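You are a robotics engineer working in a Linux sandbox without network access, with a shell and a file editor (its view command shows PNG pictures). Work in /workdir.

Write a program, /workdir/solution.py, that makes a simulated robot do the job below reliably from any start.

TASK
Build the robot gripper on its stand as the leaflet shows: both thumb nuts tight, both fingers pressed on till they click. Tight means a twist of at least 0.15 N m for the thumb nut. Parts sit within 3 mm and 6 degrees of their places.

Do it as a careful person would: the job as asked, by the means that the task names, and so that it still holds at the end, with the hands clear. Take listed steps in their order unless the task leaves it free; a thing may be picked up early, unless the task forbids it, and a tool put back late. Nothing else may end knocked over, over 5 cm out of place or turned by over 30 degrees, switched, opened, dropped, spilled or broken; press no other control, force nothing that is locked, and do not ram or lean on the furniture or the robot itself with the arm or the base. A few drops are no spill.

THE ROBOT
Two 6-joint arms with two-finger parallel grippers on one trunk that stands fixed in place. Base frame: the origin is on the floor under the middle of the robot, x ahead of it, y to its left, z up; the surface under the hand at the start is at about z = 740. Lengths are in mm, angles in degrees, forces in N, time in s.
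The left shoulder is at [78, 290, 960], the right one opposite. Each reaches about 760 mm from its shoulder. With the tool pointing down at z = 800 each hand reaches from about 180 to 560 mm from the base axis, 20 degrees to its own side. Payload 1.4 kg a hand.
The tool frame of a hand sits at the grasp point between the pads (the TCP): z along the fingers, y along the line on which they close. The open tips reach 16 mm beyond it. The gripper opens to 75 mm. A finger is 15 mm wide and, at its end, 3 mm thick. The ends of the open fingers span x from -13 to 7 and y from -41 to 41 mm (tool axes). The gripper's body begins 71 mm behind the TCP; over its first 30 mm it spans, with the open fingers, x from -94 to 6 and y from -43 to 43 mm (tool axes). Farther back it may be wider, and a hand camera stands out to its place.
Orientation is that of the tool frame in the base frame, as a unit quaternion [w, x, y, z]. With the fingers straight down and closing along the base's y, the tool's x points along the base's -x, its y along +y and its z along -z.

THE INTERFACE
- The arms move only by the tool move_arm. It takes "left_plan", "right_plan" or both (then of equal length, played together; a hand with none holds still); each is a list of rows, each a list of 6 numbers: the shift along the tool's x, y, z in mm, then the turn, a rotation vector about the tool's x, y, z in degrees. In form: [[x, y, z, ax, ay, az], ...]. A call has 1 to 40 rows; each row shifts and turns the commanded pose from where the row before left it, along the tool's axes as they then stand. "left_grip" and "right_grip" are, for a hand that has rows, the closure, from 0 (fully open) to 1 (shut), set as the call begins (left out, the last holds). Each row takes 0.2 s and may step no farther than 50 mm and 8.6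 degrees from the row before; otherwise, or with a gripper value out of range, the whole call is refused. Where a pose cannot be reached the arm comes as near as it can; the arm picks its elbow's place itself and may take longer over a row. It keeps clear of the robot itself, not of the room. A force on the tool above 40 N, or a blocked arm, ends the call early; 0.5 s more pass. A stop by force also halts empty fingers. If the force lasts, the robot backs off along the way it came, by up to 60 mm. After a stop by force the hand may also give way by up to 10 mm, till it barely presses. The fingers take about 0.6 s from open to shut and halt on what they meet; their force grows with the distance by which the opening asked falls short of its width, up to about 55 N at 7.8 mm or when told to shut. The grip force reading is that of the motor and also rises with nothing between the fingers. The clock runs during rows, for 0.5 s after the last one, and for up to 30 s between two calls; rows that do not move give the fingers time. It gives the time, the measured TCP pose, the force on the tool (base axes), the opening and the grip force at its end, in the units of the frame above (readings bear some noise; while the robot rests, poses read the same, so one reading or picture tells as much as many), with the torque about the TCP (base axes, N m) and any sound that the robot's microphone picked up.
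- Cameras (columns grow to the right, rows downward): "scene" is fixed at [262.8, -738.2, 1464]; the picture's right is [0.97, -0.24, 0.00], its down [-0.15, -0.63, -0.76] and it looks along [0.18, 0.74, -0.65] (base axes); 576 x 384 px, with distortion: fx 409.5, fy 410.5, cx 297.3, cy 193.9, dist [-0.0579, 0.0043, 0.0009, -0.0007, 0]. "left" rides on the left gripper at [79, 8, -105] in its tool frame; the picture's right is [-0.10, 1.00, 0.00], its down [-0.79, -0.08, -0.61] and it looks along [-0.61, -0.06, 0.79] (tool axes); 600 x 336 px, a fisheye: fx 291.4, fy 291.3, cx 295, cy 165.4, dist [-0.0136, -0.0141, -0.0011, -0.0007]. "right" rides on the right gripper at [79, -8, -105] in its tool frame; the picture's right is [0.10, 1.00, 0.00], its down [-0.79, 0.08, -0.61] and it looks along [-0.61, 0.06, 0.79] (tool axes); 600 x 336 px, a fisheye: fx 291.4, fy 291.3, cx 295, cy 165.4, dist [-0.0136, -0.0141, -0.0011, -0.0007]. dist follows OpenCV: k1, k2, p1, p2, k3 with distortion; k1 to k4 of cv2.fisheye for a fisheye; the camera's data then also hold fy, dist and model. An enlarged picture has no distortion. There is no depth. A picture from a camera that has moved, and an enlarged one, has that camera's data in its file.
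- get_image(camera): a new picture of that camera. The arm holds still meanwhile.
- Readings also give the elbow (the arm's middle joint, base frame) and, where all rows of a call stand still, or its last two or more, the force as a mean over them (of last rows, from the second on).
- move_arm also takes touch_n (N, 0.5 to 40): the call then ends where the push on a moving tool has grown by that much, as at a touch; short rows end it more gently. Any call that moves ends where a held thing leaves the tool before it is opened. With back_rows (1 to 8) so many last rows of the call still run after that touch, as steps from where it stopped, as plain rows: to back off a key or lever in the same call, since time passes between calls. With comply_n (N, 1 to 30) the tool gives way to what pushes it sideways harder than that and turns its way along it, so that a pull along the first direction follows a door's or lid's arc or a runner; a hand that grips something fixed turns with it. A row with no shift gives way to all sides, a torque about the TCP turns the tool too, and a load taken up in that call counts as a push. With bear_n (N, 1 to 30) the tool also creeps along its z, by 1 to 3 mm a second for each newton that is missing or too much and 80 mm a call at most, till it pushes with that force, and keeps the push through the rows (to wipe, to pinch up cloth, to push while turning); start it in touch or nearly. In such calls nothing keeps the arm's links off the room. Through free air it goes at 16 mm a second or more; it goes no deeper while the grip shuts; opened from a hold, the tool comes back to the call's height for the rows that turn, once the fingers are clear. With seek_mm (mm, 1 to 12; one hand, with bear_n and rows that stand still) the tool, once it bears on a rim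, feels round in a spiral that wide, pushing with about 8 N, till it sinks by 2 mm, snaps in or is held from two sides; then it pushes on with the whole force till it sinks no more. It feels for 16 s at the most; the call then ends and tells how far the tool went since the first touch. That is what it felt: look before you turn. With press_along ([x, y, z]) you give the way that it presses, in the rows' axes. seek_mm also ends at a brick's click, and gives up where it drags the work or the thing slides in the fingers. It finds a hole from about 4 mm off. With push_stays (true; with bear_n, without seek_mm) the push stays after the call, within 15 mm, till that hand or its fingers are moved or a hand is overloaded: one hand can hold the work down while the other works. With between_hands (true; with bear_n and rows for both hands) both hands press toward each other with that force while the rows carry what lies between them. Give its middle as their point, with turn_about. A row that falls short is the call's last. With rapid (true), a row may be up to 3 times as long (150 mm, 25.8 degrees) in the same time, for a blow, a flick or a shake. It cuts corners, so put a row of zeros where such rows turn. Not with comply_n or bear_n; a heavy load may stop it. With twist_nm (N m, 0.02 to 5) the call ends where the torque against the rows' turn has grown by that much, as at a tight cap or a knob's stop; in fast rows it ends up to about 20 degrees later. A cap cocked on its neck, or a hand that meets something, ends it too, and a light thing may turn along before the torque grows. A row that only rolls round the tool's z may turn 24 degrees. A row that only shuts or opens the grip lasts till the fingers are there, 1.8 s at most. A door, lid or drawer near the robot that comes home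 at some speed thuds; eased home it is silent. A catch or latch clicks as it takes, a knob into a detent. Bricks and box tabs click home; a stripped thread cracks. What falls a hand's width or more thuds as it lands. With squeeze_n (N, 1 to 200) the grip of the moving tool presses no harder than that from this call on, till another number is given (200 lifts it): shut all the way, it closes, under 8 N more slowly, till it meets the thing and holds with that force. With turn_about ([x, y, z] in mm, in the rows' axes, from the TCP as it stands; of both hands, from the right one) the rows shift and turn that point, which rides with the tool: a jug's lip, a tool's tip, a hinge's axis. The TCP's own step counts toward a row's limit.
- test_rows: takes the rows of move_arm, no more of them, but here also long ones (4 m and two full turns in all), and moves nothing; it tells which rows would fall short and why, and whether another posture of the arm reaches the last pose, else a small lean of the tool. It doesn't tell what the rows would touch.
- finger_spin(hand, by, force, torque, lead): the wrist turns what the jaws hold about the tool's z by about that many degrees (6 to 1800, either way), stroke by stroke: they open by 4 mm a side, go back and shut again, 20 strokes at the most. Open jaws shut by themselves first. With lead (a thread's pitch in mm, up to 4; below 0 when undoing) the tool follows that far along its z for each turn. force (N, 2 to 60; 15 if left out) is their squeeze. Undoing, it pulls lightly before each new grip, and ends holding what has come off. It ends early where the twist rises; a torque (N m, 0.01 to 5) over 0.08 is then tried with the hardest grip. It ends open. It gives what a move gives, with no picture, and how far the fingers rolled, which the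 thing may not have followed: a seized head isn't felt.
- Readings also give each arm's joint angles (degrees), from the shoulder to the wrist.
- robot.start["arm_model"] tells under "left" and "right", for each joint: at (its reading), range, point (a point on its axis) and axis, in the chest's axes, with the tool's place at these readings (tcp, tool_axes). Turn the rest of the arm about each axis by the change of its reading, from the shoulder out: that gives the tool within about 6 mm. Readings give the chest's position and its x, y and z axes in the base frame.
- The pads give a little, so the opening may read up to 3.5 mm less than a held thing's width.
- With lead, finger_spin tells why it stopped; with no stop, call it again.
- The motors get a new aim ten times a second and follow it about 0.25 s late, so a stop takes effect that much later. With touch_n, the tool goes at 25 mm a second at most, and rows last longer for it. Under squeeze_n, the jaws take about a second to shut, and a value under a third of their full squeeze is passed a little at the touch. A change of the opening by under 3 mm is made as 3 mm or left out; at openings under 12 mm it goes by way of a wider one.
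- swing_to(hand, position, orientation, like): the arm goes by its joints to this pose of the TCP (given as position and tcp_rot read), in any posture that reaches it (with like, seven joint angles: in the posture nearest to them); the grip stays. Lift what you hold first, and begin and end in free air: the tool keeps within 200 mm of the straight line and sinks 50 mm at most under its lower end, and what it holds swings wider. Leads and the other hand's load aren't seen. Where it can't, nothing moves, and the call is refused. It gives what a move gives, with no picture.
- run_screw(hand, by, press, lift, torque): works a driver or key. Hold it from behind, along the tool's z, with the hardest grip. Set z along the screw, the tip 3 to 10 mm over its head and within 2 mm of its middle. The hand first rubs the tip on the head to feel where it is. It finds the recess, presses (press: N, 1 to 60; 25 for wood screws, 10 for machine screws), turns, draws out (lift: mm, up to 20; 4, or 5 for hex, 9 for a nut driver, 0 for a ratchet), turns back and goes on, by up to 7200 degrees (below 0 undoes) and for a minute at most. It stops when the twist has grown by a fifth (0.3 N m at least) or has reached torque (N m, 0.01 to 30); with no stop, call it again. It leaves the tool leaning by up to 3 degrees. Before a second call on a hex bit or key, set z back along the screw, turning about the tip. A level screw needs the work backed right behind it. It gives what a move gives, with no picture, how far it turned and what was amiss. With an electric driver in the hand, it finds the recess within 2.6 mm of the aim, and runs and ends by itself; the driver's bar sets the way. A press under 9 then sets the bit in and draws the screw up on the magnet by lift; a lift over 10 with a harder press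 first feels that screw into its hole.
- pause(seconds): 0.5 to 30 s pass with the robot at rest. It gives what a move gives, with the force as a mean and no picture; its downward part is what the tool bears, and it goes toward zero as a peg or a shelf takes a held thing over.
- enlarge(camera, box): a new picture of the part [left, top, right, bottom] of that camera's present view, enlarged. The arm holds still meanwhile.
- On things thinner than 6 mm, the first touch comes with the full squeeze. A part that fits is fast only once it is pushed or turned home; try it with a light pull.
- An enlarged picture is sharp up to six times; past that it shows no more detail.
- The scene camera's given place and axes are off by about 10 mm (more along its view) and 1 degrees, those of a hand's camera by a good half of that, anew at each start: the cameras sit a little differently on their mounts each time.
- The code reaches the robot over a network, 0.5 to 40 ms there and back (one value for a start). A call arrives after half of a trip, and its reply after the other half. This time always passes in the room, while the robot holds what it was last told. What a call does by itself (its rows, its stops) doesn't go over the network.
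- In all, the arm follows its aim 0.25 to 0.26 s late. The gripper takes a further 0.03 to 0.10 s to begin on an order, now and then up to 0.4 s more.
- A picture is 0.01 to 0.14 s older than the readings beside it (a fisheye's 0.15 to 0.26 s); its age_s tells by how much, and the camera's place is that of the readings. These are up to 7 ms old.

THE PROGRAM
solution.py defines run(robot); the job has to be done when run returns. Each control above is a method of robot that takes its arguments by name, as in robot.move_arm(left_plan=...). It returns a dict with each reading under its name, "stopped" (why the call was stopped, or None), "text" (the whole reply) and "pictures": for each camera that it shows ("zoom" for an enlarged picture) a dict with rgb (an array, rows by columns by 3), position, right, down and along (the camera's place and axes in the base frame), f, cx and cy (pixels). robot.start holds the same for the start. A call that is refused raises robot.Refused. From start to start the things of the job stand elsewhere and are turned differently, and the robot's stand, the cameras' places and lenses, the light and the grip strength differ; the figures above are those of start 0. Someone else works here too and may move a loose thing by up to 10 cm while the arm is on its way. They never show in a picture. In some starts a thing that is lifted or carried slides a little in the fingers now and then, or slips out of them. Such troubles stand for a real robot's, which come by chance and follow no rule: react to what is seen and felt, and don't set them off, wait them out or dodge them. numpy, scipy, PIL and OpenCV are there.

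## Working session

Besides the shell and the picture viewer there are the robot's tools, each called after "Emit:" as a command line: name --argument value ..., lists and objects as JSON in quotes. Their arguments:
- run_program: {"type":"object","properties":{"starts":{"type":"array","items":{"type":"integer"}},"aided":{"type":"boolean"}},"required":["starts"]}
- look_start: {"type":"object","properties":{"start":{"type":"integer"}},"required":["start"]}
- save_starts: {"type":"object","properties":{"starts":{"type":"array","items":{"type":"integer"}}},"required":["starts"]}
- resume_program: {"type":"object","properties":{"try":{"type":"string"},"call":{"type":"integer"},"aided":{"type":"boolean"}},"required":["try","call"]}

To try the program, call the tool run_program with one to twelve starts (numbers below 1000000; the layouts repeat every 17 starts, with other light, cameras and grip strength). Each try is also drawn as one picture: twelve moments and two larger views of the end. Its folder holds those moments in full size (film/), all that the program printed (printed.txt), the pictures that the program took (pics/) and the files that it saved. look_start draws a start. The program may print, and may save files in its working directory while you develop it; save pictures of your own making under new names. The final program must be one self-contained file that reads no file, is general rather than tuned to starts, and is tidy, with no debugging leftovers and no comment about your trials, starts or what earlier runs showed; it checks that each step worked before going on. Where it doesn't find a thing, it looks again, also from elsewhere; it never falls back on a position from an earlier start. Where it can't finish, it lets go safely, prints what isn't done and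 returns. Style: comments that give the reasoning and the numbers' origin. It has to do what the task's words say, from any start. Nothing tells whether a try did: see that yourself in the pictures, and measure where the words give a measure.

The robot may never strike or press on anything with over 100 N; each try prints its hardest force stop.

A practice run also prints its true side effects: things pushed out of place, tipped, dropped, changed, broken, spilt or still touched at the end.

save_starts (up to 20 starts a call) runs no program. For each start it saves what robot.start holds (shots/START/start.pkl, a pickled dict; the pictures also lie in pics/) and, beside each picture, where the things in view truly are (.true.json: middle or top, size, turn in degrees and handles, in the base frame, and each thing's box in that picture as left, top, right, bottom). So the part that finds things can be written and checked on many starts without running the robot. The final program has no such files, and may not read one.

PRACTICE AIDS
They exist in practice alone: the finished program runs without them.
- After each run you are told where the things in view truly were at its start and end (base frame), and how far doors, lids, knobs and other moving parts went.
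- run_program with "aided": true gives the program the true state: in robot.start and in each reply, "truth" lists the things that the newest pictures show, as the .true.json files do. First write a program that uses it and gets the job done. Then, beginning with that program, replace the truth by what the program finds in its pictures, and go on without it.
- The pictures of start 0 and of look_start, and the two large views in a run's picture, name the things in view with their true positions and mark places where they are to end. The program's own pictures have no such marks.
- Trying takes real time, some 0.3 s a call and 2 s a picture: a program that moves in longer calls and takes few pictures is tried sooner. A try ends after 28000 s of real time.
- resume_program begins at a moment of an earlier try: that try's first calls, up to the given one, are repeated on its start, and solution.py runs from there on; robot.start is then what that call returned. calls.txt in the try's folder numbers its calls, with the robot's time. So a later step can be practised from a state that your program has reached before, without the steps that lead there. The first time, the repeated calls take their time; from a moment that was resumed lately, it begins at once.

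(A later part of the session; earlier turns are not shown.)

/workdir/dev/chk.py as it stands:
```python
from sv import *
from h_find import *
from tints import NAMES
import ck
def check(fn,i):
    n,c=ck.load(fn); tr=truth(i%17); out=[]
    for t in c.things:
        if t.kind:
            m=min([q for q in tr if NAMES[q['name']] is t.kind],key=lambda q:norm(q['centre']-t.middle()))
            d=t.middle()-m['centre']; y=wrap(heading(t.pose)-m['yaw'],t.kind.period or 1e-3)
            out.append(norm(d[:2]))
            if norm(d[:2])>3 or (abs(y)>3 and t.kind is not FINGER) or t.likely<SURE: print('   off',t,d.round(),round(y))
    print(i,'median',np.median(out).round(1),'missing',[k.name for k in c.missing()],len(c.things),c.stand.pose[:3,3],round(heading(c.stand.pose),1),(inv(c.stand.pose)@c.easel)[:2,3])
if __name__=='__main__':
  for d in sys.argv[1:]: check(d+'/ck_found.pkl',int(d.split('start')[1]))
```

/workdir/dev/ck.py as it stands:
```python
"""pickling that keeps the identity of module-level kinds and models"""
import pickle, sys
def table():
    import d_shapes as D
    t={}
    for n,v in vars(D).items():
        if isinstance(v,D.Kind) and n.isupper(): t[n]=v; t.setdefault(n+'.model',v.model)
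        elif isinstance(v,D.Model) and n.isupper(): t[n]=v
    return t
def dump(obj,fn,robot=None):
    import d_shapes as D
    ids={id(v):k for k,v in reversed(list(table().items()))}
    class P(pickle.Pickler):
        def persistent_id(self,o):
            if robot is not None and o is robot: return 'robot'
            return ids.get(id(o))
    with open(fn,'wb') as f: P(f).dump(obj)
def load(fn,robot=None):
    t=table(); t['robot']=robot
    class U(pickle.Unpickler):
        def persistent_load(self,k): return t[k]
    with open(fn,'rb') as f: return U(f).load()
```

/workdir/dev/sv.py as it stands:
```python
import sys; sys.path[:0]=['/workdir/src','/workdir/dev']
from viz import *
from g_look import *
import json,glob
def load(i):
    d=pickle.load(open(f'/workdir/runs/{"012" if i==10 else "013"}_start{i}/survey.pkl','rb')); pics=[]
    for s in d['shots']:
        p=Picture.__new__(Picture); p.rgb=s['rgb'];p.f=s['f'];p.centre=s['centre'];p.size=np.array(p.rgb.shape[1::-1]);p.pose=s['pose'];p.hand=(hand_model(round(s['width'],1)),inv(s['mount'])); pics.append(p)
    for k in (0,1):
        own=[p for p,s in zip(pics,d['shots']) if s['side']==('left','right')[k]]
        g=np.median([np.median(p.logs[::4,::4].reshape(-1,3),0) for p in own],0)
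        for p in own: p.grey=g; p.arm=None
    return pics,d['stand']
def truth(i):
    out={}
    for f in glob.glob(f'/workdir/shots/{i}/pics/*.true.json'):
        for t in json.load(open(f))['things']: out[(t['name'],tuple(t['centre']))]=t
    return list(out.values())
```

View /workdir/shots/11/pics/000_scene.png

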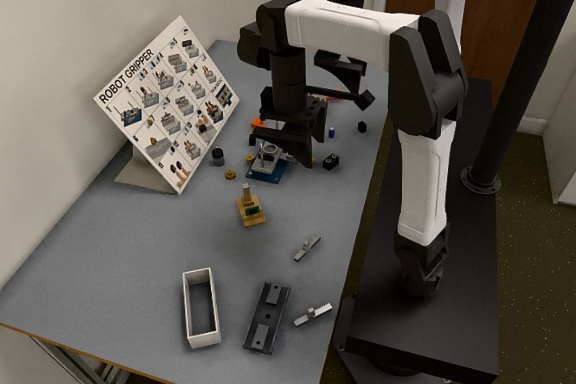

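Emit:
run_program --starts '[17,18,19,20,21,22,23]'

```text
start 17: the program ran to its end; ended at 165 s after 90 calls; force stops 0; side effects: none; picture: runs/015_start17/film.png
truly, at the start (base frame, mm): gear motor middle [417.0, 171.0, 769.0], turned 158.0 degrees; driver board middle [565.0, 219.0, 764.0], turned -102.0 degrees; capacitor middle [284.0, 62.0, 755.0], turned 88.0 degrees; gripper shell middle [556.0, 348.0, 763.0], turned -17.0 degrees; guide deck middle [418.0, 301.0, 748.0], turned -78.0 degrees; brass pinion middle [418.0, -31.0, 750.0], turned -167.0 degrees; slotted cover middle [624.0, -335.0, 761.0], turned -89.0 degrees; toothed rack middle [631.0, 443.0, 757.0], turned -6.0 degrees; finger pad middle [425.0, -357.0, 753.0], turned 33.0 degrees; toothed rack middle [429.0, 489.0, 757.0], turned 157.0 degrees; finger pad middle [348.0, -51.0, 753.0], turned -125.0 degrees; camera mast middle [554.0, 169.0, 776.0], turned -102.0 degrees; wrist camera middle [491.0, -240.0, 752.0], turned -38.0 degrees; thumb nut middle [552.0, -122.0, 749.0], turned -80.0 degrees; gripper finger middle [426.0, 48.0, 748.0], turned -168.0 degrees; thumb nut middle [421.0, -221.0, 749.0], turned -147.0 degrees
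truly, at the end (base frame, mm): gear motor middle [417.0, 171.0, 769.0], turned 158.0 degrees; driver board middle [565.0, 219.0, 764.0], turned -102.0 degrees; capacitor middle [284.0, 62.0, 755.0], turned 88.0 degrees; gripper shell middle [556.0, 348.0, 763.0], turned -17.0 degrees; guide deck middle [418.0, 301.0, 748.0], turned -78.0 degrees; brass pinion middle [418.0, -31.0, 750.0], turned -167.0 degrees; slotted cover middle [624.0, -335.0, 761.0], turned -89.0 degrees; toothed rack middle [631.0, 443.0, 757.0], turned -6.0 degrees; finger pad middle [425.0, -357.0, 753.0], turned 33.0 degrees; toothed rack middle [429.0, 489.0, 757.0], turned 157.0 degrees; finger pad middle [348.0, -51.0, 753.0], turned -125.0 degrees; camera mast middle [554.0, 169.0, 776.0], turned -102.0 degrees; wrist camera middle [491.0, -240.0, 752.0], turned -38.0 degrees; thumb nut middle [552.0, -122.0, 749.0], turned -80.0 degrees; gripper finger middle [426.0, 48.0, 748.0], turned -168.0 degrees; thumb nut middle [421.0, -221.0, 749.0], turned -147.0 degrees

start 18: the program ran to its end; ended at 167 s after 86 calls; force stops 0; side effects: none; picture: runs/015_start18/film.png
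truly, at the start (base frame, mm): gear motor middle [286.0, -205.0, 769.0], turned 149.0 degrees; driver board middle [474.0, 117.0, 764.0], turned -113.0 degrees; capacitor middle [356.0, -200.0, 755.0], turned 72.0 degrees; gripper shell middle [661.0, 236.0, 763.0], turned 7.0 degrees; guide deck middle [268.0, 281.0, 748.0], turned 2.0 degrees; brass pinion middle [225.0, -96.0, 750.0], turned 13.0 degrees; slotted cover middle [545.0, -455.0, 761.0], turned -69.0 degrees; toothed rack middle [358.0, 434.0, 757.0], turned 41.0 degrees; finger pad middle [298.0, -129.0, 753.0], turned -1.0 degrees; toothed rack middle [248.0, 124.0, 757.0], turned 175.0 degrees; finger pad middle [344.0, -266.0, 753.0], turned -142.0 degrees; camera mast middle [454.0, 70.0, 776.0], turned -113.0 degrees; wrist camera middle [340.0, -511.0, 752.0], turned -135.0 degrees; thumb nut middle [535.0, -106.0, 749.0], turned -179.0 degrees; gripper finger middle [267.0, -302.0, 748.0], turned 178.0 degrees; thumb nut middle [479.0, -85.0, 749.0], turned 47.0 degrees
truly, at the end (base frame, mm): gear motor middle [286.0, -205.0, 769.0], turned 149.0 degrees; driver board middle [474.0, 117.0, 764.0], turned -113.0 degrees; capacitor middle [356.0, -200.0, 755.0], turned 72.0 degrees; gripper shell middle [661.0, 236.0, 763.0], turned 7.0 degrees; guide deck middle [268.0, 281.0, 748.0], turned 2.0 degrees; brass pinion middle [225.0, -96.0, 750.0], turned 13.0 degrees; slotted cover middle [545.0, -455.0, 761.0], turned -69.0 degrees; toothed rack middle [358.0, 434.0, 757.0], turned 41.0 degrees; finger pad middle [298.0, -129.0, 753.0], turned -1.0 degrees; toothed rack middle [248.0, 124.0, 757.0], turned 175.0 degrees; finger pad middle [344.0, -266.0, 753.0], turned -142.0 degrees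; camera mast middle [454.0, 70.0, 776.0], turned -113.0 degrees; wrist camera middle [340.0, -511.0, 752.0], turned -135.0 degrees; thumb nut middle [535.0, -106.0, 749.0], turned -179.0 degrees; gripper finger middle [267.0, -302.0, 748.0], turned 178.0 degrees; thumb nut middle [479.0, -85.0, 749.0], turned 47.0 degrees

start 19: the program ran to its end; ended at 131 s after 74 calls; force stops 0; side effects: none; picture: runs/015_start19/film.png
truly, at the start (base frame, mm): gear motor middle [595.0, 271.0, 769.0], turned 105.0 degrees; driver board middle [529.0, 191.0, 764.0], turned -59.0 degrees; capacitor middle [256.0, 274.0, 755.0], turned -142.0 degrees; gripper shell middle [657.0, 392.0, 763.0], turned 38.0 degrees; guide deck middle [453.0, 376.0, 748.0], turned -144.0 degrees; brass pinion middle [388.0, 498.0, 750.0], turned 158.0 degrees; slotted cover middle [597.0, -281.0, 761.0], turned -89.0 degrees; toothed rack middle [401.0, 237.0, 757.0], turned -44.0 degrees; finger pad middle [529.0, -234.0, 753.0], turned 1.0 degrees; toothed rack middle [550.0, 18.0, 757.0], turned -67.0 degrees; finger pad middle [312.0, 10.0, 753.0], turned -53.0 degrees; camera mast middle [555.0, 147.0, 776.0], turned -59.0 degrees; wrist camera middle [281.0, -115.0, 752.0], turned -83.0 degrees; thumb nut middle [420.0, -174.0, 749.0], turned -60.0 degrees; gripper finger middle [268.0, 188.0, 748.0], turned -139.0 degrees; thumb nut middle [405.0, -53.0, 749.0], turned -75.0 degrees
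truly, at the end (base frame, mm): gear motor middle [595.0, 271.0, 769.0], turned 105.0 degrees; driver board middle [529.0, 191.0, 764.0], turned -59.0 degrees; capacitor middle [256.0, 274.0, 755.0], turned -142.0 degrees; gripper shell middle [657.0, 392.0, 763.0], turned 38.0 degrees; guide deck middle [453.0, 376.0, 748.0], turned -144.0 degrees; brass pinion middle [388.0, 498.0, 750.0], turned 158.0 degrees; slotted cover middle [597.0, -281.0, 761.0], turned -89.0 degrees; toothed rack middle [401.0, 237.0, 757.0], turned -44.0 degrees; finger pad middle [529.0, -234.0, 753.0], turned 1.0 degrees; toothed rack middle [550.0, 18.0, 757.0], turned -67.0 degrees; finger pad middle [312.0, 10.0, 753.0], turned -53.0 degrees; camera mast middle [555.0, 147.0, 776.0], turned -59.0 degrees; wrist camera middle [281.0, -115.0, 752.0], turned -83.0 degrees; thumb nut middle [420.0, -174.0, 749.0], turned -60.0 degrees; gripper finger middle [268.0, 188.0, 748.0], turned -139.0 degrees; thumb nut middle [405.0, -53.0, 749.0], turned -75.0 degrees

start 20: the program ran to its end; ended at 143 s after 76 calls; force stops 0; side effects: none; picture: runs/015_start20/film.png
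truly, at the start (base frame, mm): gear motor middle [369.0, -59.0, 769.0], turned 110.0 degrees; driver board middle [584.0, 126.0, 764.0], turned -92.0 degrees; capacitor middle [434.0, 42.0, 755.0], turned 116.0 degrees; gripper shell middle [603.0, 268.0, 763.0], turned 163.0 degrees; guide deck middle [407.0, 335.0, 748.0], turned -100.0 degrees; brass pinion middle [323.0, -3.0, 750.0], turned -84.0 degrees; slotted cover middle [574.0, -423.0, 761.0], turned -86.0 degrees; toothed rack middle [276.0, 412.0, 757.0], turned 167.0 degrees; finger pad middle [358.0, -349.0, 753.0], turned 140.0 degrees; toothed rack middle [447.0, 161.0, 757.0], turned 41.0 degrees; finger pad middle [295.0, -214.0, 753.0], turned 109.0 degrees; camera mast middle [582.0, 75.0, 776.0], turned -92.0 degrees; wrist camera middle [336.0, 154.0, 752.0], turned 19.0 degrees; thumb nut middle [542.0, -313.0, 749.0], turned 29.0 degrees; gripper finger middle [304.0, -142.0, 748.0], turned -125.0 degrees; thumb nut middle [265.0, -392.0, 749.0], turned -136.0 degrees
truly, at the end (base frame, mm): gear motor middle [369.0, -59.0, 769.0], turned 110.0 degrees; driver board middle [584.0, 126.0, 764.0], turned -92.0 degrees; capacitor middle [434.0, 42.0, 755.0], turned 116.0 degrees; gripper shell middle [603.0, 268.0, 763.0], turned 163.0 degrees; guide deck middle [407.0, 335.0, 748.0], turned -100.0 degrees; brass pinion middle [323.0, -3.0, 750.0], turned -84.0 degrees; slotted cover middle [574.0, -423.0, 761.0], turned -86.0 degrees; toothed rack middle [276.0, 412.0, 757.0], turned 167.0 degrees; finger pad middle [358.0, -349.0, 753.0], turned 140.0 degrees; toothed rack middle [447.0, 161.0, 757.0], turned 41.0 degrees; finger pad middle [295.0, -214.0, 753.0], turned 109.0 degrees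; camera mast middle [582.0, 75.0, 776.0], turned -92.0 degrees; wrist camera middle [336.0, 154.0, 752.0], turned 19.0 degrees; thumb nut middle [542.0, -313.0, 749.0], turned 29.0 degrees; gripper finger middle [304.0, -142.0, 748.0], turned -125.0 degrees; thumb nut middle [265.0, -392.0, 749.0], turned -136.0 degrees

start 21: the program ran to its end; ended at 178 s after 96 calls; force stops 0; side effects: none; picture: runs/015_start21/film.png
truly, at the start (base frame, mm): gear motor middle [404.0, -16.0, 769.0], turned -89.0 degrees; driver board middle [515.0, 148.0, 764.0], turned -126.0 degrees; capacitor middle [470.0, 40.0, 755.0], turned -145.0 degrees; gripper shell middle [631.0, 332.0, 763.0], turned -126.0 degrees; guide deck middle [451.0, 403.0, 748.0], turned -22.0 degrees; brass pinion middle [308.0, 243.0, 750.0], turned -151.0 degrees; slotted cover middle [497.0, -430.0, 761.0], turned -111.0 degrees; toothed rack middle [331.0, 60.0, 757.0], turned 41.0 degrees; finger pad middle [343.0, -55.0, 753.0], turned -70.0 degrees; toothed rack middle [306.0, 332.0, 757.0], turned 91.0 degrees; finger pad middle [327.0, -464.0, 753.0], turned -41.0 degrees; camera mast middle [485.0, 107.0, 776.0], turned -126.0 degrees; wrist camera middle [563.0, -143.0, 752.0], turned 8.0 degrees; thumb nut middle [415.0, -258.0, 749.0], turned 47.0 degrees; gripper finger middle [514.0, -293.0, 748.0], turned 4.0 degrees; thumb nut middle [303.0, -393.0, 749.0], turned 34.0 degrees
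truly, at the end (base frame, mm): gear motor middle [404.0, -16.0, 769.0], turned -89.0 degrees; driver board middle [515.0, 148.0, 764.0], turned -126.0 degrees; capacitor middle [470.0, 40.0, 755.0], turned -145.0 degrees; gripper shell middle [631.0, 332.0, 763.0], turned -126.0 degrees; guide deck middle [451.0, 403.0, 748.0], turned -22.0 degrees; brass pinion middle [308.0, 243.0, 750.0], turned -151.0 degrees; slotted cover middle [497.0, -430.0, 761.0], turned -111.0 degrees; toothed rack middle [331.0, 60.0, 757.0], turned 41.0 degrees; finger pad middle [343.0, -55.0, 753.0], turned -70.0 degrees; toothed rack middle [306.0, 332.0, 757.0], turned 91.0 degrees; finger pad middle [327.0, -464.0, 753.0], turned -41.0 degrees; camera mast middle [485.0, 107.0, 776.0], turned -126.0 degrees; wrist camera middle [563.0, -143.0, 752.0], turned 8.0 degrees; thumb nut middle [415.0, -258.0, 749.0], turned 47.0 degrees; gripper finger middle [514.0, -293.0, 748.0], turned 4.0 degrees; thumb nut middle [303.0, -393.0, 749.0], turned 34.0 degrees

start 22: the program ran to its end; ended at 161 s after 86 calls; force stops 0; side effects: none; picture: runs/015_start22/film.png
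truly, at the start (base frame, mm): gear motor middle [244.0, 161.0, 769.0], turned 76.0 degrees; driver board middle [555.0, 206.0, 764.0], turned -61.0 degrees; capacitor middle [448.0, 449.0, 755.0], turned 139.0 degrees; gripper shell middle [458.0, 331.0, 763.0], turned -160.0 degrees; guide deck middle [329.0, 498.0, 748.0], turned 99.0 degrees; brass pinion middle [244.0, 324.0, 750.0], turned -100.0 degrees; slotted cover middle [433.0, -214.0, 761.0], turned -107.0 degrees; toothed rack middle [255.0, 259.0, 757.0], turned 136.0 degrees; finger pad middle [349.0, -208.0, 753.0], turned 48.0 degrees; toothed rack middle [313.0, 37.0, 757.0], turned 75.0 degrees; finger pad middle [702.0, -257.0, 753.0], turned 99.0 degrees; camera mast middle [580.0, 162.0, 776.0], turned -61.0 degrees; wrist camera middle [531.0, -176.0, 752.0], turned 69.0 degrees; thumb nut middle [417.0, 244.0, 749.0], turned -29.0 degrees; gripper finger middle [372.0, -29.0, 748.0], turned -85.0 degrees; thumb nut middle [493.0, -68.0, 749.0], turned 116.0 degrees
truly, at the end (base frame, mm): gear motor middle [244.0, 161.0, 769.0], turned 76.0 degrees; driver board middle [555.0, 206.0, 764.0], turned -61.0 degrees; capacitor middle [448.0, 449.0, 755.0], turned 139.0 degrees; gripper shell middle [458.0, 331.0, 763.0], turned -160.0 degrees; guide deck middle [329.0, 498.0, 748.0], turned 99.0 degrees; brass pinion middle [244.0, 324.0, 750.0], turned -100.0 degrees; slotted cover middle [433.0, -214.0, 761.0], turned -107.0 degrees; toothed rack middle [255.0, 259.0, 757.0], turned 136.0 degrees; finger pad middle [349.0, -208.0, 753.0], turned 48.0 degrees; toothed rack middle [313.0, 37.0, 757.0], turned 75.0 degrees; finger pad middle [702.0, -257.0, 753.0], turned 99.0 degrees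; camera mast middle [580.0, 162.0, 776.0], turned -61.0 degrees; wrist camera middle [531.0, -176.0, 752.0], turned 69.0 degrees; thumb nut middle [417.0, 244.0, 749.0], turned -29.0 degrees; gripper finger middle [372.0, -29.0, 748.0], turned -85.0 degrees; thumb nut middle [493.0, -68.0, 749.0], turned 116.0 degrees

start 23: the program ran to its end; ended at 137 s after 74 calls; force stops 0; side effects: none; picture: runs/015_start23/film.png
truly, at the start (base frame, mm): gear motor middle [500.0, 216.0, 769.0], turned -100.0 degrees; driver board middle [578.0, 351.0, 764.0], turned -114.0 degrees; capacitor middle [571.0, 128.0, 755.0], turned -50.0 degrees; gripper shell middle [315.0, 351.0, 763.0], turned 72.0 degrees; guide deck middle [539.0, 456.0, 748.0], turned 150.0 degrees; brass pinion middle [430.0, 195.0, 750.0], turned 31.0 degrees; slotted cover middle [514.0, -217.0, 761.0], turned -77.0 degrees; toothed rack middle [454.0, 600.0, 757.0], turned 23.0 degrees; finger pad middle [553.0, 13.0, 753.0], turned 146.0 degrees; toothed rack middle [350.0, 208.0, 757.0], turned -124.0 degrees; finger pad middle [380.0, -189.0, 753.0], turned -133.0 degrees; camera mast middle [557.0, 305.0, 776.0], turned -114.0 degrees; wrist camera middle [376.0, 60.0, 752.0], turned -172.0 degrees; thumb nut middle [234.0, -68.0, 749.0], turned -77.0 degrees; gripper finger middle [234.0, -127.0, 748.0], turned 159.0 degrees; thumb nut middle [240.0, 4.0, 749.0], turned 60.0 degrees
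truly, at the end (base frame, mm): gear motor middle [500.0, 216.0, 769.0], turned -100.0 degrees; driver board middle [578.0, 351.0, 764.0], turned -114.0 degrees; capacitor middle [571.0, 128.0, 755.0], turned -50.0 degrees; gripper shell middle [315.0, 351.0, 763.0], turned 72.0 degrees; guide deck middle [539.0, 456.0, 748.0], turned 150.0 degrees; brass pinion middle [430.0, 195.0, 750.0], turned 31.0 degrees; slotted cover middle [514.0, -217.0, 761.0], turned -77.0 degrees; toothed rack middle [454.0, 600.0, 757.0], turned 23.0 degrees; finger pad middle [553.0, 13.0, 753.0], turned 146.0 degrees; toothed rack middle [350.0, 208.0, 757.0], turned -124.0 degrees; finger pad middle [380.0, -189.0, 753.0], turned -133.0 degrees; camera mast middle [557.0, 305.0, 776.0], turned -114.0 degrees; wrist camera middle [376.0, 60.0, 752.0], turned -172.0 degrees; thumb nut middle [234.0, -68.0, 749.0], turned -77.0 degrees; gripper finger middle [234.0, -127.0, 748.0], turned 159.0 degrees; thumb nut middle [240.0, 4.0, 749.0], turned 60.0 degrees
```

Emit:
run_program --starts '[24,25,44,14,15,16]'

```text
start 24: the program ran to its end; ended at 141 s after 78 calls; force stops 0; side effects: none; picture: runs/016_start24/film.png
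truly, at the start (base frame, mm): gear motor middle [409.0, -49.0, 769.0], turned 75.0 degrees; driver board middle [645.0, 164.0, 764.0], turned -98.0 degrees; capacitor middle [340.0, -70.0, 755.0], turned 151.0 degrees; gripper shell middle [384.0, 84.0, 763.0], turned 173.0 degrees; guide deck middle [516.0, 130.0, 748.0], turned 100.0 degrees; brass pinion middle [573.0, 282.0, 750.0], turned -136.0 degrees; slotted cover middle [540.0, -448.0, 761.0], turned -101.0 degrees; toothed rack middle [409.0, 242.0, 757.0], turned -105.0 degrees; finger pad middle [533.0, -247.0, 753.0], turned 33.0 degrees; toothed rack middle [328.0, 232.0, 757.0], turned -112.0 degrees; finger pad middle [598.0, -311.0, 753.0], turned 100.0 degrees; camera mast middle [638.0, 113.0, 776.0], turned -98.0 degrees; wrist camera middle [405.0, -281.0, 752.0], turned 81.0 degrees; thumb nut middle [526.0, -312.0, 749.0], turned -63.0 degrees; gripper finger middle [695.0, -13.0, 748.0], turned 156.0 degrees; thumb nut middle [463.0, -499.0, 749.0], turned -150.0 degrees
truly, at the end (base frame, mm): gear motor middle [409.0, -49.0, 769.0], turned 75.0 degrees; driver board middle [645.0, 164.0, 764.0], turned -98.0 degrees; capacitor middle [340.0, -70.0, 755.0], turned 151.0 degrees; gripper shell middle [384.0, 84.0, 763.0], turned 173.0 degrees; guide deck middle [516.0, 130.0, 748.0], turned 100.0 degrees; brass pinion middle [573.0, 282.0, 750.0], turned -136.0 degrees; slotted cover middle [540.0, -448.0, 761.0], turned -101.0 degrees; toothed rack middle [409.0, 242.0, 757.0], turned -105.0 degrees; finger pad middle [533.0, -247.0, 753.0], turned 33.0 degrees; toothed rack middle [328.0, 232.0, 757.0], turned -112.0 degrees; finger pad middle [598.0, -311.0, 753.0], turned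 100.0 degrees; camera mast middle [638.0, 113.0, 776.0], turned -98.0 degrees; wrist camera middle [405.0, -281.0, 752.0], turned 81.0 degrees; thumb nut middle [526.0, -312.0, 749.0], turned -63.0 degrees; gripper finger middle [695.0, -13.0, 748.0], turned 156.0 degrees; thumb nut middle [463.0, -499.0, 749.0], turned -150.0 degrees

start 25: the program ran to its end; ended at 130 s after 67 calls; force stops 0; side effects: none; picture: runs/016_start25/film.png
truly, at the start (base frame, mm): gear motor middle [534.0, -172.0, 769.0], turned -170.0 degrees; driver board middle [439.0, 147.0, 764.0], turned -88.0 degrees; capacitor middle [504.0, -28.0, 755.0], turned -115.0 degrees; gripper shell middle [441.0, 347.0, 763.0], turned -47.0 degrees; guide deck middle [308.0, 395.0, 748.0], turned -96.0 degrees; brass pinion middle [536.0, 126.0, 750.0], turned 58.0 degrees; slotted cover middle [602.0, -343.0, 761.0], turned -121.0 degrees; toothed rack middle [203.0, 375.0, 757.0], turned 107.0 degrees; finger pad middle [210.0, -438.0, 753.0], turned -43.0 degrees; toothed rack middle [386.0, 102.0, 757.0], turned -90.0 degrees; finger pad middle [427.0, -443.0, 753.0], turned 40.0 degrees; camera mast middle [441.0, 97.0, 776.0], turned -88.0 degrees; wrist camera middle [276.0, -363.0, 752.0], turned 160.0 degrees; thumb nut middle [266.0, -202.0, 749.0], turned -112.0 degrees; gripper finger middle [241.0, 4.0, 748.0], turned 53.0 degrees; thumb nut middle [444.0, -137.0, 749.0], turned -41.0 degrees
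truly, at the end (base frame, mm): gear motor middle [534.0, -172.0, 769.0], turned -170.0 degrees; driver board middle [439.0, 147.0, 764.0], turned -88.0 degrees; capacitor middle [504.0, -28.0, 755.0], turned -115.0 degrees; gripper shell middle [441.0, 347.0, 763.0], turned -47.0 degrees; guide deck middle [308.0, 395.0, 748.0], turned -96.0 degrees; brass pinion middle [536.0, 126.0, 750.0], turned 58.0 degrees; slotted cover middle [602.0, -343.0, 761.0], turned -121.0 degrees; toothed rack middle [203.0, 375.0, 757.0], turned 107.0 degrees; finger pad middle [210.0, -438.0, 753.0], turned -43.0 degrees; toothed rack middle [386.0, 102.0, 757.0], turned -90.0 degrees; finger pad middle [427.0, -443.0, 753.0], turned 40.0 degrees; camera mast middle [441.0, 97.0, 776.0], turned -88.0 degrees; wrist camera middle [276.0, -363.0, 752.0], turned 160.0 degrees; thumb nut middle [266.0, -202.0, 749.0], turned -112.0 degrees; gripper finger middle [241.0, 4.0, 748.0], turned 53.0 degrees; thumb nut middle [444.0, -137.0, 749.0], turned -41.0 degrees

start 44: the program ran to its end; ended at 232 s after 135 calls; force stops 0; side effects: none; picture: runs/016_start44/film.png
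truly, at the start (base frame, mm): gear motor middle [358.0, -232.0, 769.0], turned -120.0 degrees; driver board middle [549.0, 171.0, 764.0], turned -87.0 degrees; capacitor middle [326.0, 110.0, 755.0], turned -106.0 degrees; gripper shell middle [542.0, 272.0, 763.0], turned 34.0 degrees; guide deck middle [321.0, 278.0, 748.0], turned 111.0 degrees; brass pinion middle [282.0, 39.0, 750.0], turned -92.0 degrees; slotted cover middle [519.0, -314.0, 761.0], turned -73.0 degrees; toothed rack middle [416.0, 99.0, 757.0], turned -89.0 degrees; finger pad middle [350.0, -371.0, 753.0], turned 30.0 degrees; toothed rack middle [557.0, -59.0, 757.0], turned 98.0 degrees; finger pad middle [554.0, -453.0, 753.0], turned -90.0 degrees; camera mast middle [551.0, 120.0, 776.0], turned -87.0 degrees; wrist camera middle [272.0, -429.0, 752.0], turned 126.0 degrees; thumb nut middle [414.0, -339.0, 749.0], turned -4.0 degrees; gripper finger middle [251.0, -350.0, 748.0], turned 13.0 degrees; thumb nut middle [297.0, -153.0, 749.0], turned -134.0 degrees
truly, at the end (base frame, mm): gear motor middle [358.0, -232.0, 769.0], turned -120.0 degrees; driver board middle [549.0, 171.0, 764.0], turned -87.0 degrees; capacitor middle [326.0, 110.0, 755.0], turned -106.0 degrees; gripper shell middle [542.0, 272.0, 763.0], turned 34.0 degrees; guide deck middle [321.0, 278.0, 748.0], turned 111.0 degrees; brass pinion middle [282.0, 39.0, 750.0], turned -92.0 degrees; slotted cover middle [519.0, -314.0, 761.0], turned -73.0 degrees; toothed rack middle [416.0, 99.0, 757.0], turned -89.0 degrees; finger pad middle [350.0, -371.0, 753.0], turned 30.0 degrees; toothed rack middle [557.0, -59.0, 757.0], turned 98.0 degrees; finger pad middle [554.0, -453.0, 753.0], turned -90.0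 degrees; camera mast middle [551.0, 120.0, 776.0], turned -87.0 degrees; wrist camera middle [272.0, -429.0, 752.0], turned 126.0 degrees; thumb nut middle [414.0, -339.0, 749.0], turned -4.0 degrees; gripper finger middle [251.0, -350.0, 748.0], turned 13.0 degrees; thumb nut middle [297.0, -153.0, 749.0], turned -134.0 degrees

start 14: the program ran to its end; ended at 167 s after 91 calls; force stops 0; side effects: none; picture: runs/016_start14/film.png
truly, at the start (base frame, mm): gear motor middle [420.0, 471.0, 769.0], turned 151.0 degrees; driver board middle [437.0, 257.0, 764.0], turned -87.0 degrees; capacitor middle [218.0, 189.0, 755.0], turned -11.0 degrees; gripper shell middle [641.0, 329.0, 763.0], turned -77.0 degrees; guide deck middle [343.0, 278.0, 748.0], turned -92.0 degrees; brass pinion middle [284.0, 191.0, 750.0], turned 177.0 degrees; slotted cover middle [512.0, -283.0, 761.0], turned -83.0 degrees; toothed rack middle [436.0, 371.0, 757.0], turned 168.0 degrees; finger pad middle [356.0, -122.0, 753.0], turned 78.0 degrees; toothed rack middle [245.0, 455.0, 757.0], turned -117.0 degrees; finger pad middle [379.0, -176.0, 753.0], turned -155.0 degrees; camera mast middle [440.0, 206.0, 776.0], turned -87.0 degrees; wrist camera middle [554.0, -157.0, 752.0], turned 74.0 degrees; thumb nut middle [437.0, -242.0, 749.0], turned -135.0 degrees; gripper finger middle [332.0, 123.0, 748.0], turned -103.0 degrees; thumb nut middle [361.0, -252.0, 749.0], turned 76.0 degrees
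truly, at the end (base frame, mm): gear motor middle [420.0, 471.0, 769.0], turned 151.0 degrees; driver board middle [437.0, 257.0, 764.0], turned -87.0 degrees; capacitor middle [218.0, 189.0, 755.0], turned -11.0 degrees; gripper shell middle [641.0, 329.0, 763.0], turned -77.0 degrees; guide deck middle [343.0, 278.0, 748.0], turned -92.0 degrees; brass pinion middle [284.0, 191.0, 750.0], turned 177.0 degrees; slotted cover middle [512.0, -283.0, 761.0], turned -83.0 degrees; toothed rack middle [436.0, 371.0, 757.0], turned 168.0 degrees; finger pad middle [356.0, -122.0, 753.0], turned 78.0 degrees; toothed rack middle [245.0, 455.0, 757.0], turned -117.0 degrees; finger pad middle [379.0, -176.0, 753.0], turned -155.0 degrees; camera mast middle [440.0, 206.0, 776.0], turned -87.0 degrees; wrist camera middle [554.0, -157.0, 752.0], turned 74.0 degrees; thumb nut middle [437.0, -242.0, 749.0], turned -135.0 degrees; gripper finger middle [332.0, 123.0, 748.0], turned -103.0 degrees; thumb nut middle [361.0, -252.0, 749.0], turned 76.0 degrees

start 15: the program ran to its end; ended at 129 s after 69 calls; force stops 0; side effects: none; picture: runs/016_start15/film.png
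truly, at the start (base frame, mm): gear motor middle [338.0, 61.0, 769.0], turned -108.0 degrees; driver board middle [517.0, 169.0, 764.0], turned -88.0 degrees; capacitor middle [318.0, 338.0, 755.0], turned 132.0 degrees; gripper shell middle [543.0, 342.0, 763.0], turned 0.0 degrees; guide deck middle [405.0, 290.0, 748.0], turned -78.0 degrees; brass pinion middle [428.0, -94.0, 750.0], turned 116.0 degrees; slotted cover middle [546.0, -436.0, 761.0], turned -104.0 degrees; toothed rack middle [367.0, 157.0, 757.0], turned -139.0 degrees; finger pad middle [501.0, -267.0, 753.0], turned -170.0 degrees; toothed rack middle [447.0, 99.0, 757.0], turned 105.0 degrees; finger pad middle [397.0, -371.0, 753.0], turned 2.0 degrees; camera mast middle [519.0, 118.0, 776.0], turned -88.0 degrees; wrist camera middle [349.0, -52.0, 752.0], turned -124.0 degrees; thumb nut middle [467.0, -382.0, 749.0], turned 100.0 degrees; gripper finger middle [604.0, -85.0, 748.0], turned 143.0 degrees; thumb nut middle [513.0, -206.0, 749.0], turned 129.0 degrees
truly, at the end (base frame, mm): gear motor middle [338.0, 61.0, 769.0], turned -108.0 degrees; driver board middle [517.0, 169.0, 764.0], turned -88.0 degrees; capacitor middle [318.0, 338.0, 755.0], turned 132.0 degrees; gripper shell middle [543.0, 342.0, 763.0], turned 0.0 degrees; guide deck middle [405.0, 290.0, 748.0], turned -78.0 degrees; brass pinion middle [428.0, -94.0, 750.0], turned 116.0 degrees; slotted cover middle [546.0, -436.0, 761.0], turned -104.0 degrees; toothed rack middle [367.0, 157.0, 757.0], turned -139.0 degrees; finger pad middle [501.0, -267.0, 753.0], turned -170.0 degrees; toothed rack middle [447.0, 99.0, 757.0], turned 105.0 degrees; finger pad middle [397.0, -371.0, 753.0], turned 2.0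 degrees; camera mast middle [519.0, 118.0, 776.0], turned -88.0 degrees; wrist camera middle [349.0, -52.0, 752.0], turned -124.0 degrees; thumb nut middle [467.0, -382.0, 749.0], turned 100.0 degrees; gripper finger middle [604.0, -85.0, 748.0], turned 143.0 degrees; thumb nut middle [513.0, -206.0, 749.0], turned 129.0 degrees

start 16: the program ran to its end; ended at 132 s after 73 calls; force stops 0; side effects: none; picture: runs/016_start16/film.png
truly, at the start (base frame, mm): gear motor middle [352.0, 159.0, 769.0], turned -125.0 degrees; driver board middle [485.0, 135.0, 764.0], turned -55.0 degrees; capacitor middle [290.0, -96.0, 755.0], turned 31.0 degrees; gripper shell middle [680.0, 278.0, 763.0], turned 31.0 degrees; guide deck middle [430.0, 393.0, 748.0], turned 57.0 degrees; brass pinion middle [402.0, 262.0, 750.0], turned -2.0 degrees; slotted cover middle [585.0, -417.0, 761.0], turned -94.0 degrees; toothed rack middle [250.0, 155.0, 757.0], turned 84.0 degrees; finger pad middle [407.0, -463.0, 753.0], turned -107.0 degrees; toothed rack middle [251.0, 331.0, 757.0], turned -92.0 degrees; finger pad middle [256.0, -52.0, 753.0], turned -48.0 degrees; camera mast middle [514.0, 94.0, 776.0], turned -55.0 degrees; wrist camera middle [269.0, -383.0, 752.0], turned 169.0 degrees; thumb nut middle [475.0, -360.0, 749.0], turned -92.0 degrees; gripper finger middle [375.0, -39.0, 748.0], turned 45.0 degrees; thumb nut middle [335.0, -511.0, 749.0], turned 141.0 degrees
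truly, at the end (base frame, mm): gear motor middle [352.0, 159.0, 769.0], turned -125.0 degrees; driver board middle [485.0, 135.0, 764.0], turned -55.0 degrees; capacitor middle [290.0, -96.0, 755.0], turned 31.0 degrees; gripper shell middle [680.0, 278.0, 763.0], turned 31.0 degrees; guide deck middle [430.0, 393.0, 748.0], turned 57.0 degrees; brass pinion middle [402.0, 262.0, 750.0], turned -2.0 degrees; slotted cover middle [585.0, -417.0, 761.0], turned -94.0 degrees; toothed rack middle [250.0, 155.0, 757.0], turned 84.0 degrees; finger pad middle [407.0, -463.0, 753.0], turned -107.0 degrees; toothed rack middle [251.0, 331.0, 757.0], turned -92.0 degrees; finger pad middle [256.0, -52.0, 753.0], turned -48.0 degrees; camera mast middle [514.0, 94.0, 776.0], turned -55.0 degrees; wrist camera middle [269.0, -383.0, 752.0], turned 169.0 degrees; thumb nut middle [475.0, -360.0, 749.0], turned -92.0 degrees; gripper finger middle [375.0, -39.0, 748.0], turned 45.0 degrees; thumb nut middle [335.0, -511.0, 749.0], turned 141.0 degrees
```

```bash
cd /workdir; python dev/chk.py runs/015_start* runs/016_start* | grep -v "off finger@"; tail -qn1 runs/01[56]*/log.txt
```

```text
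   off motor@[419, 170, 768]/0.50 [ 2. -1. -1.] 0
   off rack@[430, 490, 756]/0.50 [ 1.  1. -1.] 0
   off rack@[631, 442, 757]/0.60 [-0. -1. -0.] -1
17 median 1.4 missing [] 20 [516.04   3.58 740.09] -90.0 [-35. 166.]
   off capacitor@[355, -196, 755]/0.76 [-1.  4.  0.] 0
   off driver board@[475, 117, 763]/0.40 [ 1. -0. -1.] 0
   off thumb nut@[480, -81, 749]/0.77 [1. 4. 0.] 0
   off thumb nut@[536, -102, 749]/0.78 [1. 4. 0.] 0
   off rack@[248, 125, 757]/0.50 [0. 1. 0.] 1
   off rack@[359, 435, 757]/0.60 [ 1.  1. -0.] 0
18 median 1.6 missing [] 20 [414.96 -94.75 740.06] -89.9 [ 25. 190.]
   off shell@[653, 392, 762]/0.64 [-4. -0. -1.] 1
   off driver board@[530, 190, 763]/0.56 [ 1. -1. -1.] 0
   off finger pad@[529, -229, 754]/0.66 [-0.  5.  1.] 1
19 median 1.0 missing [] 20 [465.32  55.05 740.18] -89.9 [ 10. 198.]
   off motor@[368, -55, 768]/0.71 [-1.  4. -1.] 0
   off rack@[279, 414, 757]/0.80 [ 3.  2. -0.] 0
   off driver board@[585, 128, 763]/0.53 [ 1.  2. -1.] 0
20 median 1.9 missing [] 20 [465.04 -44.39 739.84] -90.1 [ 55. 198.]
   off finger pad@[342, -55, 753]/0.72 [-1. -0. -0.] -5
   off driver board@[518, 145, 762]/0.71 [ 3. -3. -2.] 0
   off mast@[488, 104, 774]/0.71 [ 3. -3. -2.] 0
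   off camera@[563, -144, 752]/0.76 [ 0. -1. -0.] 5
   off finger pad@[327, -465, 753]/0.70 [ 0. -1. -0.] -3
   off thumb nut@[416, -259, 748]/0.50 [ 1. -1. -1.] 0
   off thumb nut@[304, -393, 748]/0.60 [ 1. -0. -1.] 0
   off rack@[311, 324, 756]/0.68 [ 5. -8. -1.] 1
21 median 2.0 missing [] 20 [466.13 -46.28 739.92] -90.1 [-60. 206.]
   off thumb nut@[414, 247, 749]/0.68 [-3.  3. -0.] 0
   off rack@[253, 262, 757]/0.88 [-2.  3. -0.] 0
   off capacitor@[452, 450, 755]/0.79 [ 4.  1. -0.] 0
   off driver board@[556, 206, 761]/0.54 [ 1.  0. -3.] 0
   off shell@[458, 332, 762]/0.60 [-0.  1. -1.] -1
   off rack@[314, 41, 756]/0.70 [ 1.  4. -1.] 0
22 median 2.3 missing [] 20 [465.36  56.81 740.11] -89.9 [ 40. 214.]
   off driver board@[579, 348, 760]/0.69 [ 1. -3. -4.] 0
   off mast@[558, 301, 773]/0.69 [ 1. -4. -3.] 0
   off finger pad@[552, 14, 753]/0.79 [-1.  1. -0.] 8
   off thumb nut@[239, -1, 749]/0.96 [-1. -5. -0.] 0
   off deck@[541, 454, 743]/0.85 [ 2. -2. -5.] 0
23 median 2.8 missing [] 20 [465.09 102.97 740.04] -90.0 [ 90. 202.]
   off rack@[248, 454, 757]/0.76 [ 3. -1. -0.] 0
   off deck@[346, 277, 748]/0.75 [ 3. -1. -0.] 0
   off thumb nut@[438, -245, 749]/0.64 [ 1. -3. -0.] 0
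   off finger pad@[380, -179, 752]/0.77 [ 1. -3. -1.] 3
14 median 2.2 missing [] 20 [466.78  54.24 739.77] -90.1 [ 65. 186.]
   off shell@[540, 340, 761]/0.66 [-3. -2. -2.] 0
   off driver board@[519, 167, 762]/0.69 [ 2. -2. -2.] 0
   off finger pad@[400, -372, 753]/0.82 [ 3. -1. -0.] 1
   off thumb nut@[516, -207, 748]/0.93 [ 3. -1. -1.] 0
   off thumb nut@[471, -384, 748]/0.94 [ 4. -2. -1.] 0
15 median 2.8 missing [] 20 [517.19 -45.98 739.76] -89.9 [-20. 202.]
   off finger pad@[254, -54, 753]/0.75 [-2. -2. -0.] -5
   off thumb nut@[474, -363, 748]/0.71 [-1. -3. -1.] 0
   off finger pad@[406, -465, 753]/0.76 [-1. -2. -0.] -4
   off cover@[585, -420, 759]/0.74 [ 0. -3. -2.] 0
16 median 2.3 missing [] 20 [465.3  -46.59 740.09] -90.2 [-10. 134.]
   off driver board@[648, 161, 763]/0.84 [ 3. -3. -1.] 0
   off mast@[641, 111, 775]/0.82 [ 3. -2. -1.] 0
24 median 1.5 missing [] 20 [565.78 -94.67 739.92] -90.0 [ 50. 170.]
25 median 1.5 missing [] 20 [415.55 -46.02 740.17] -90.0 [-60. 190.]
   off shell@[539, 274, 762]/0.69 [-3.  2. -1.] 1
   off driver board@[548, 172, 763]/0.45 [-1.  1. -1.] 0
   off camera@[273, -432, 751]/0.64 [ 1. -3. -1.] 0
   off finger pad@[553, -455, 753]/0.77 [-1. -2. -0.] -4
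44 median 1.6 missing [] 20 [465.46 -45.12 740.14] -89.8 [ -0. 190.]
  90  165.0 checkpoint found cpu 49.59
  86  167.2 checkpoint found cpu 46.49
  74  130.8 checkpoint found cpu 34.36
  76  142.8 checkpoint found cpu 37.92
  96  178.4 checkpoint found cpu 48.02
  86  160.7 checkpoint found cpu 47.94
  74  136.7 checkpoint found cpu 38.21
  91  167.3 checkpoint found cpu 44.56
  69  128.6 checkpoint found cpu 34.61
  73  132.2 checkpoint found cpu 40.58
  78  140.7 checkpoint found cpu 38.31
  67  130.5 checkpoint found cpu 39.51
 135  231.4 checkpoint found cpu 64.51
```

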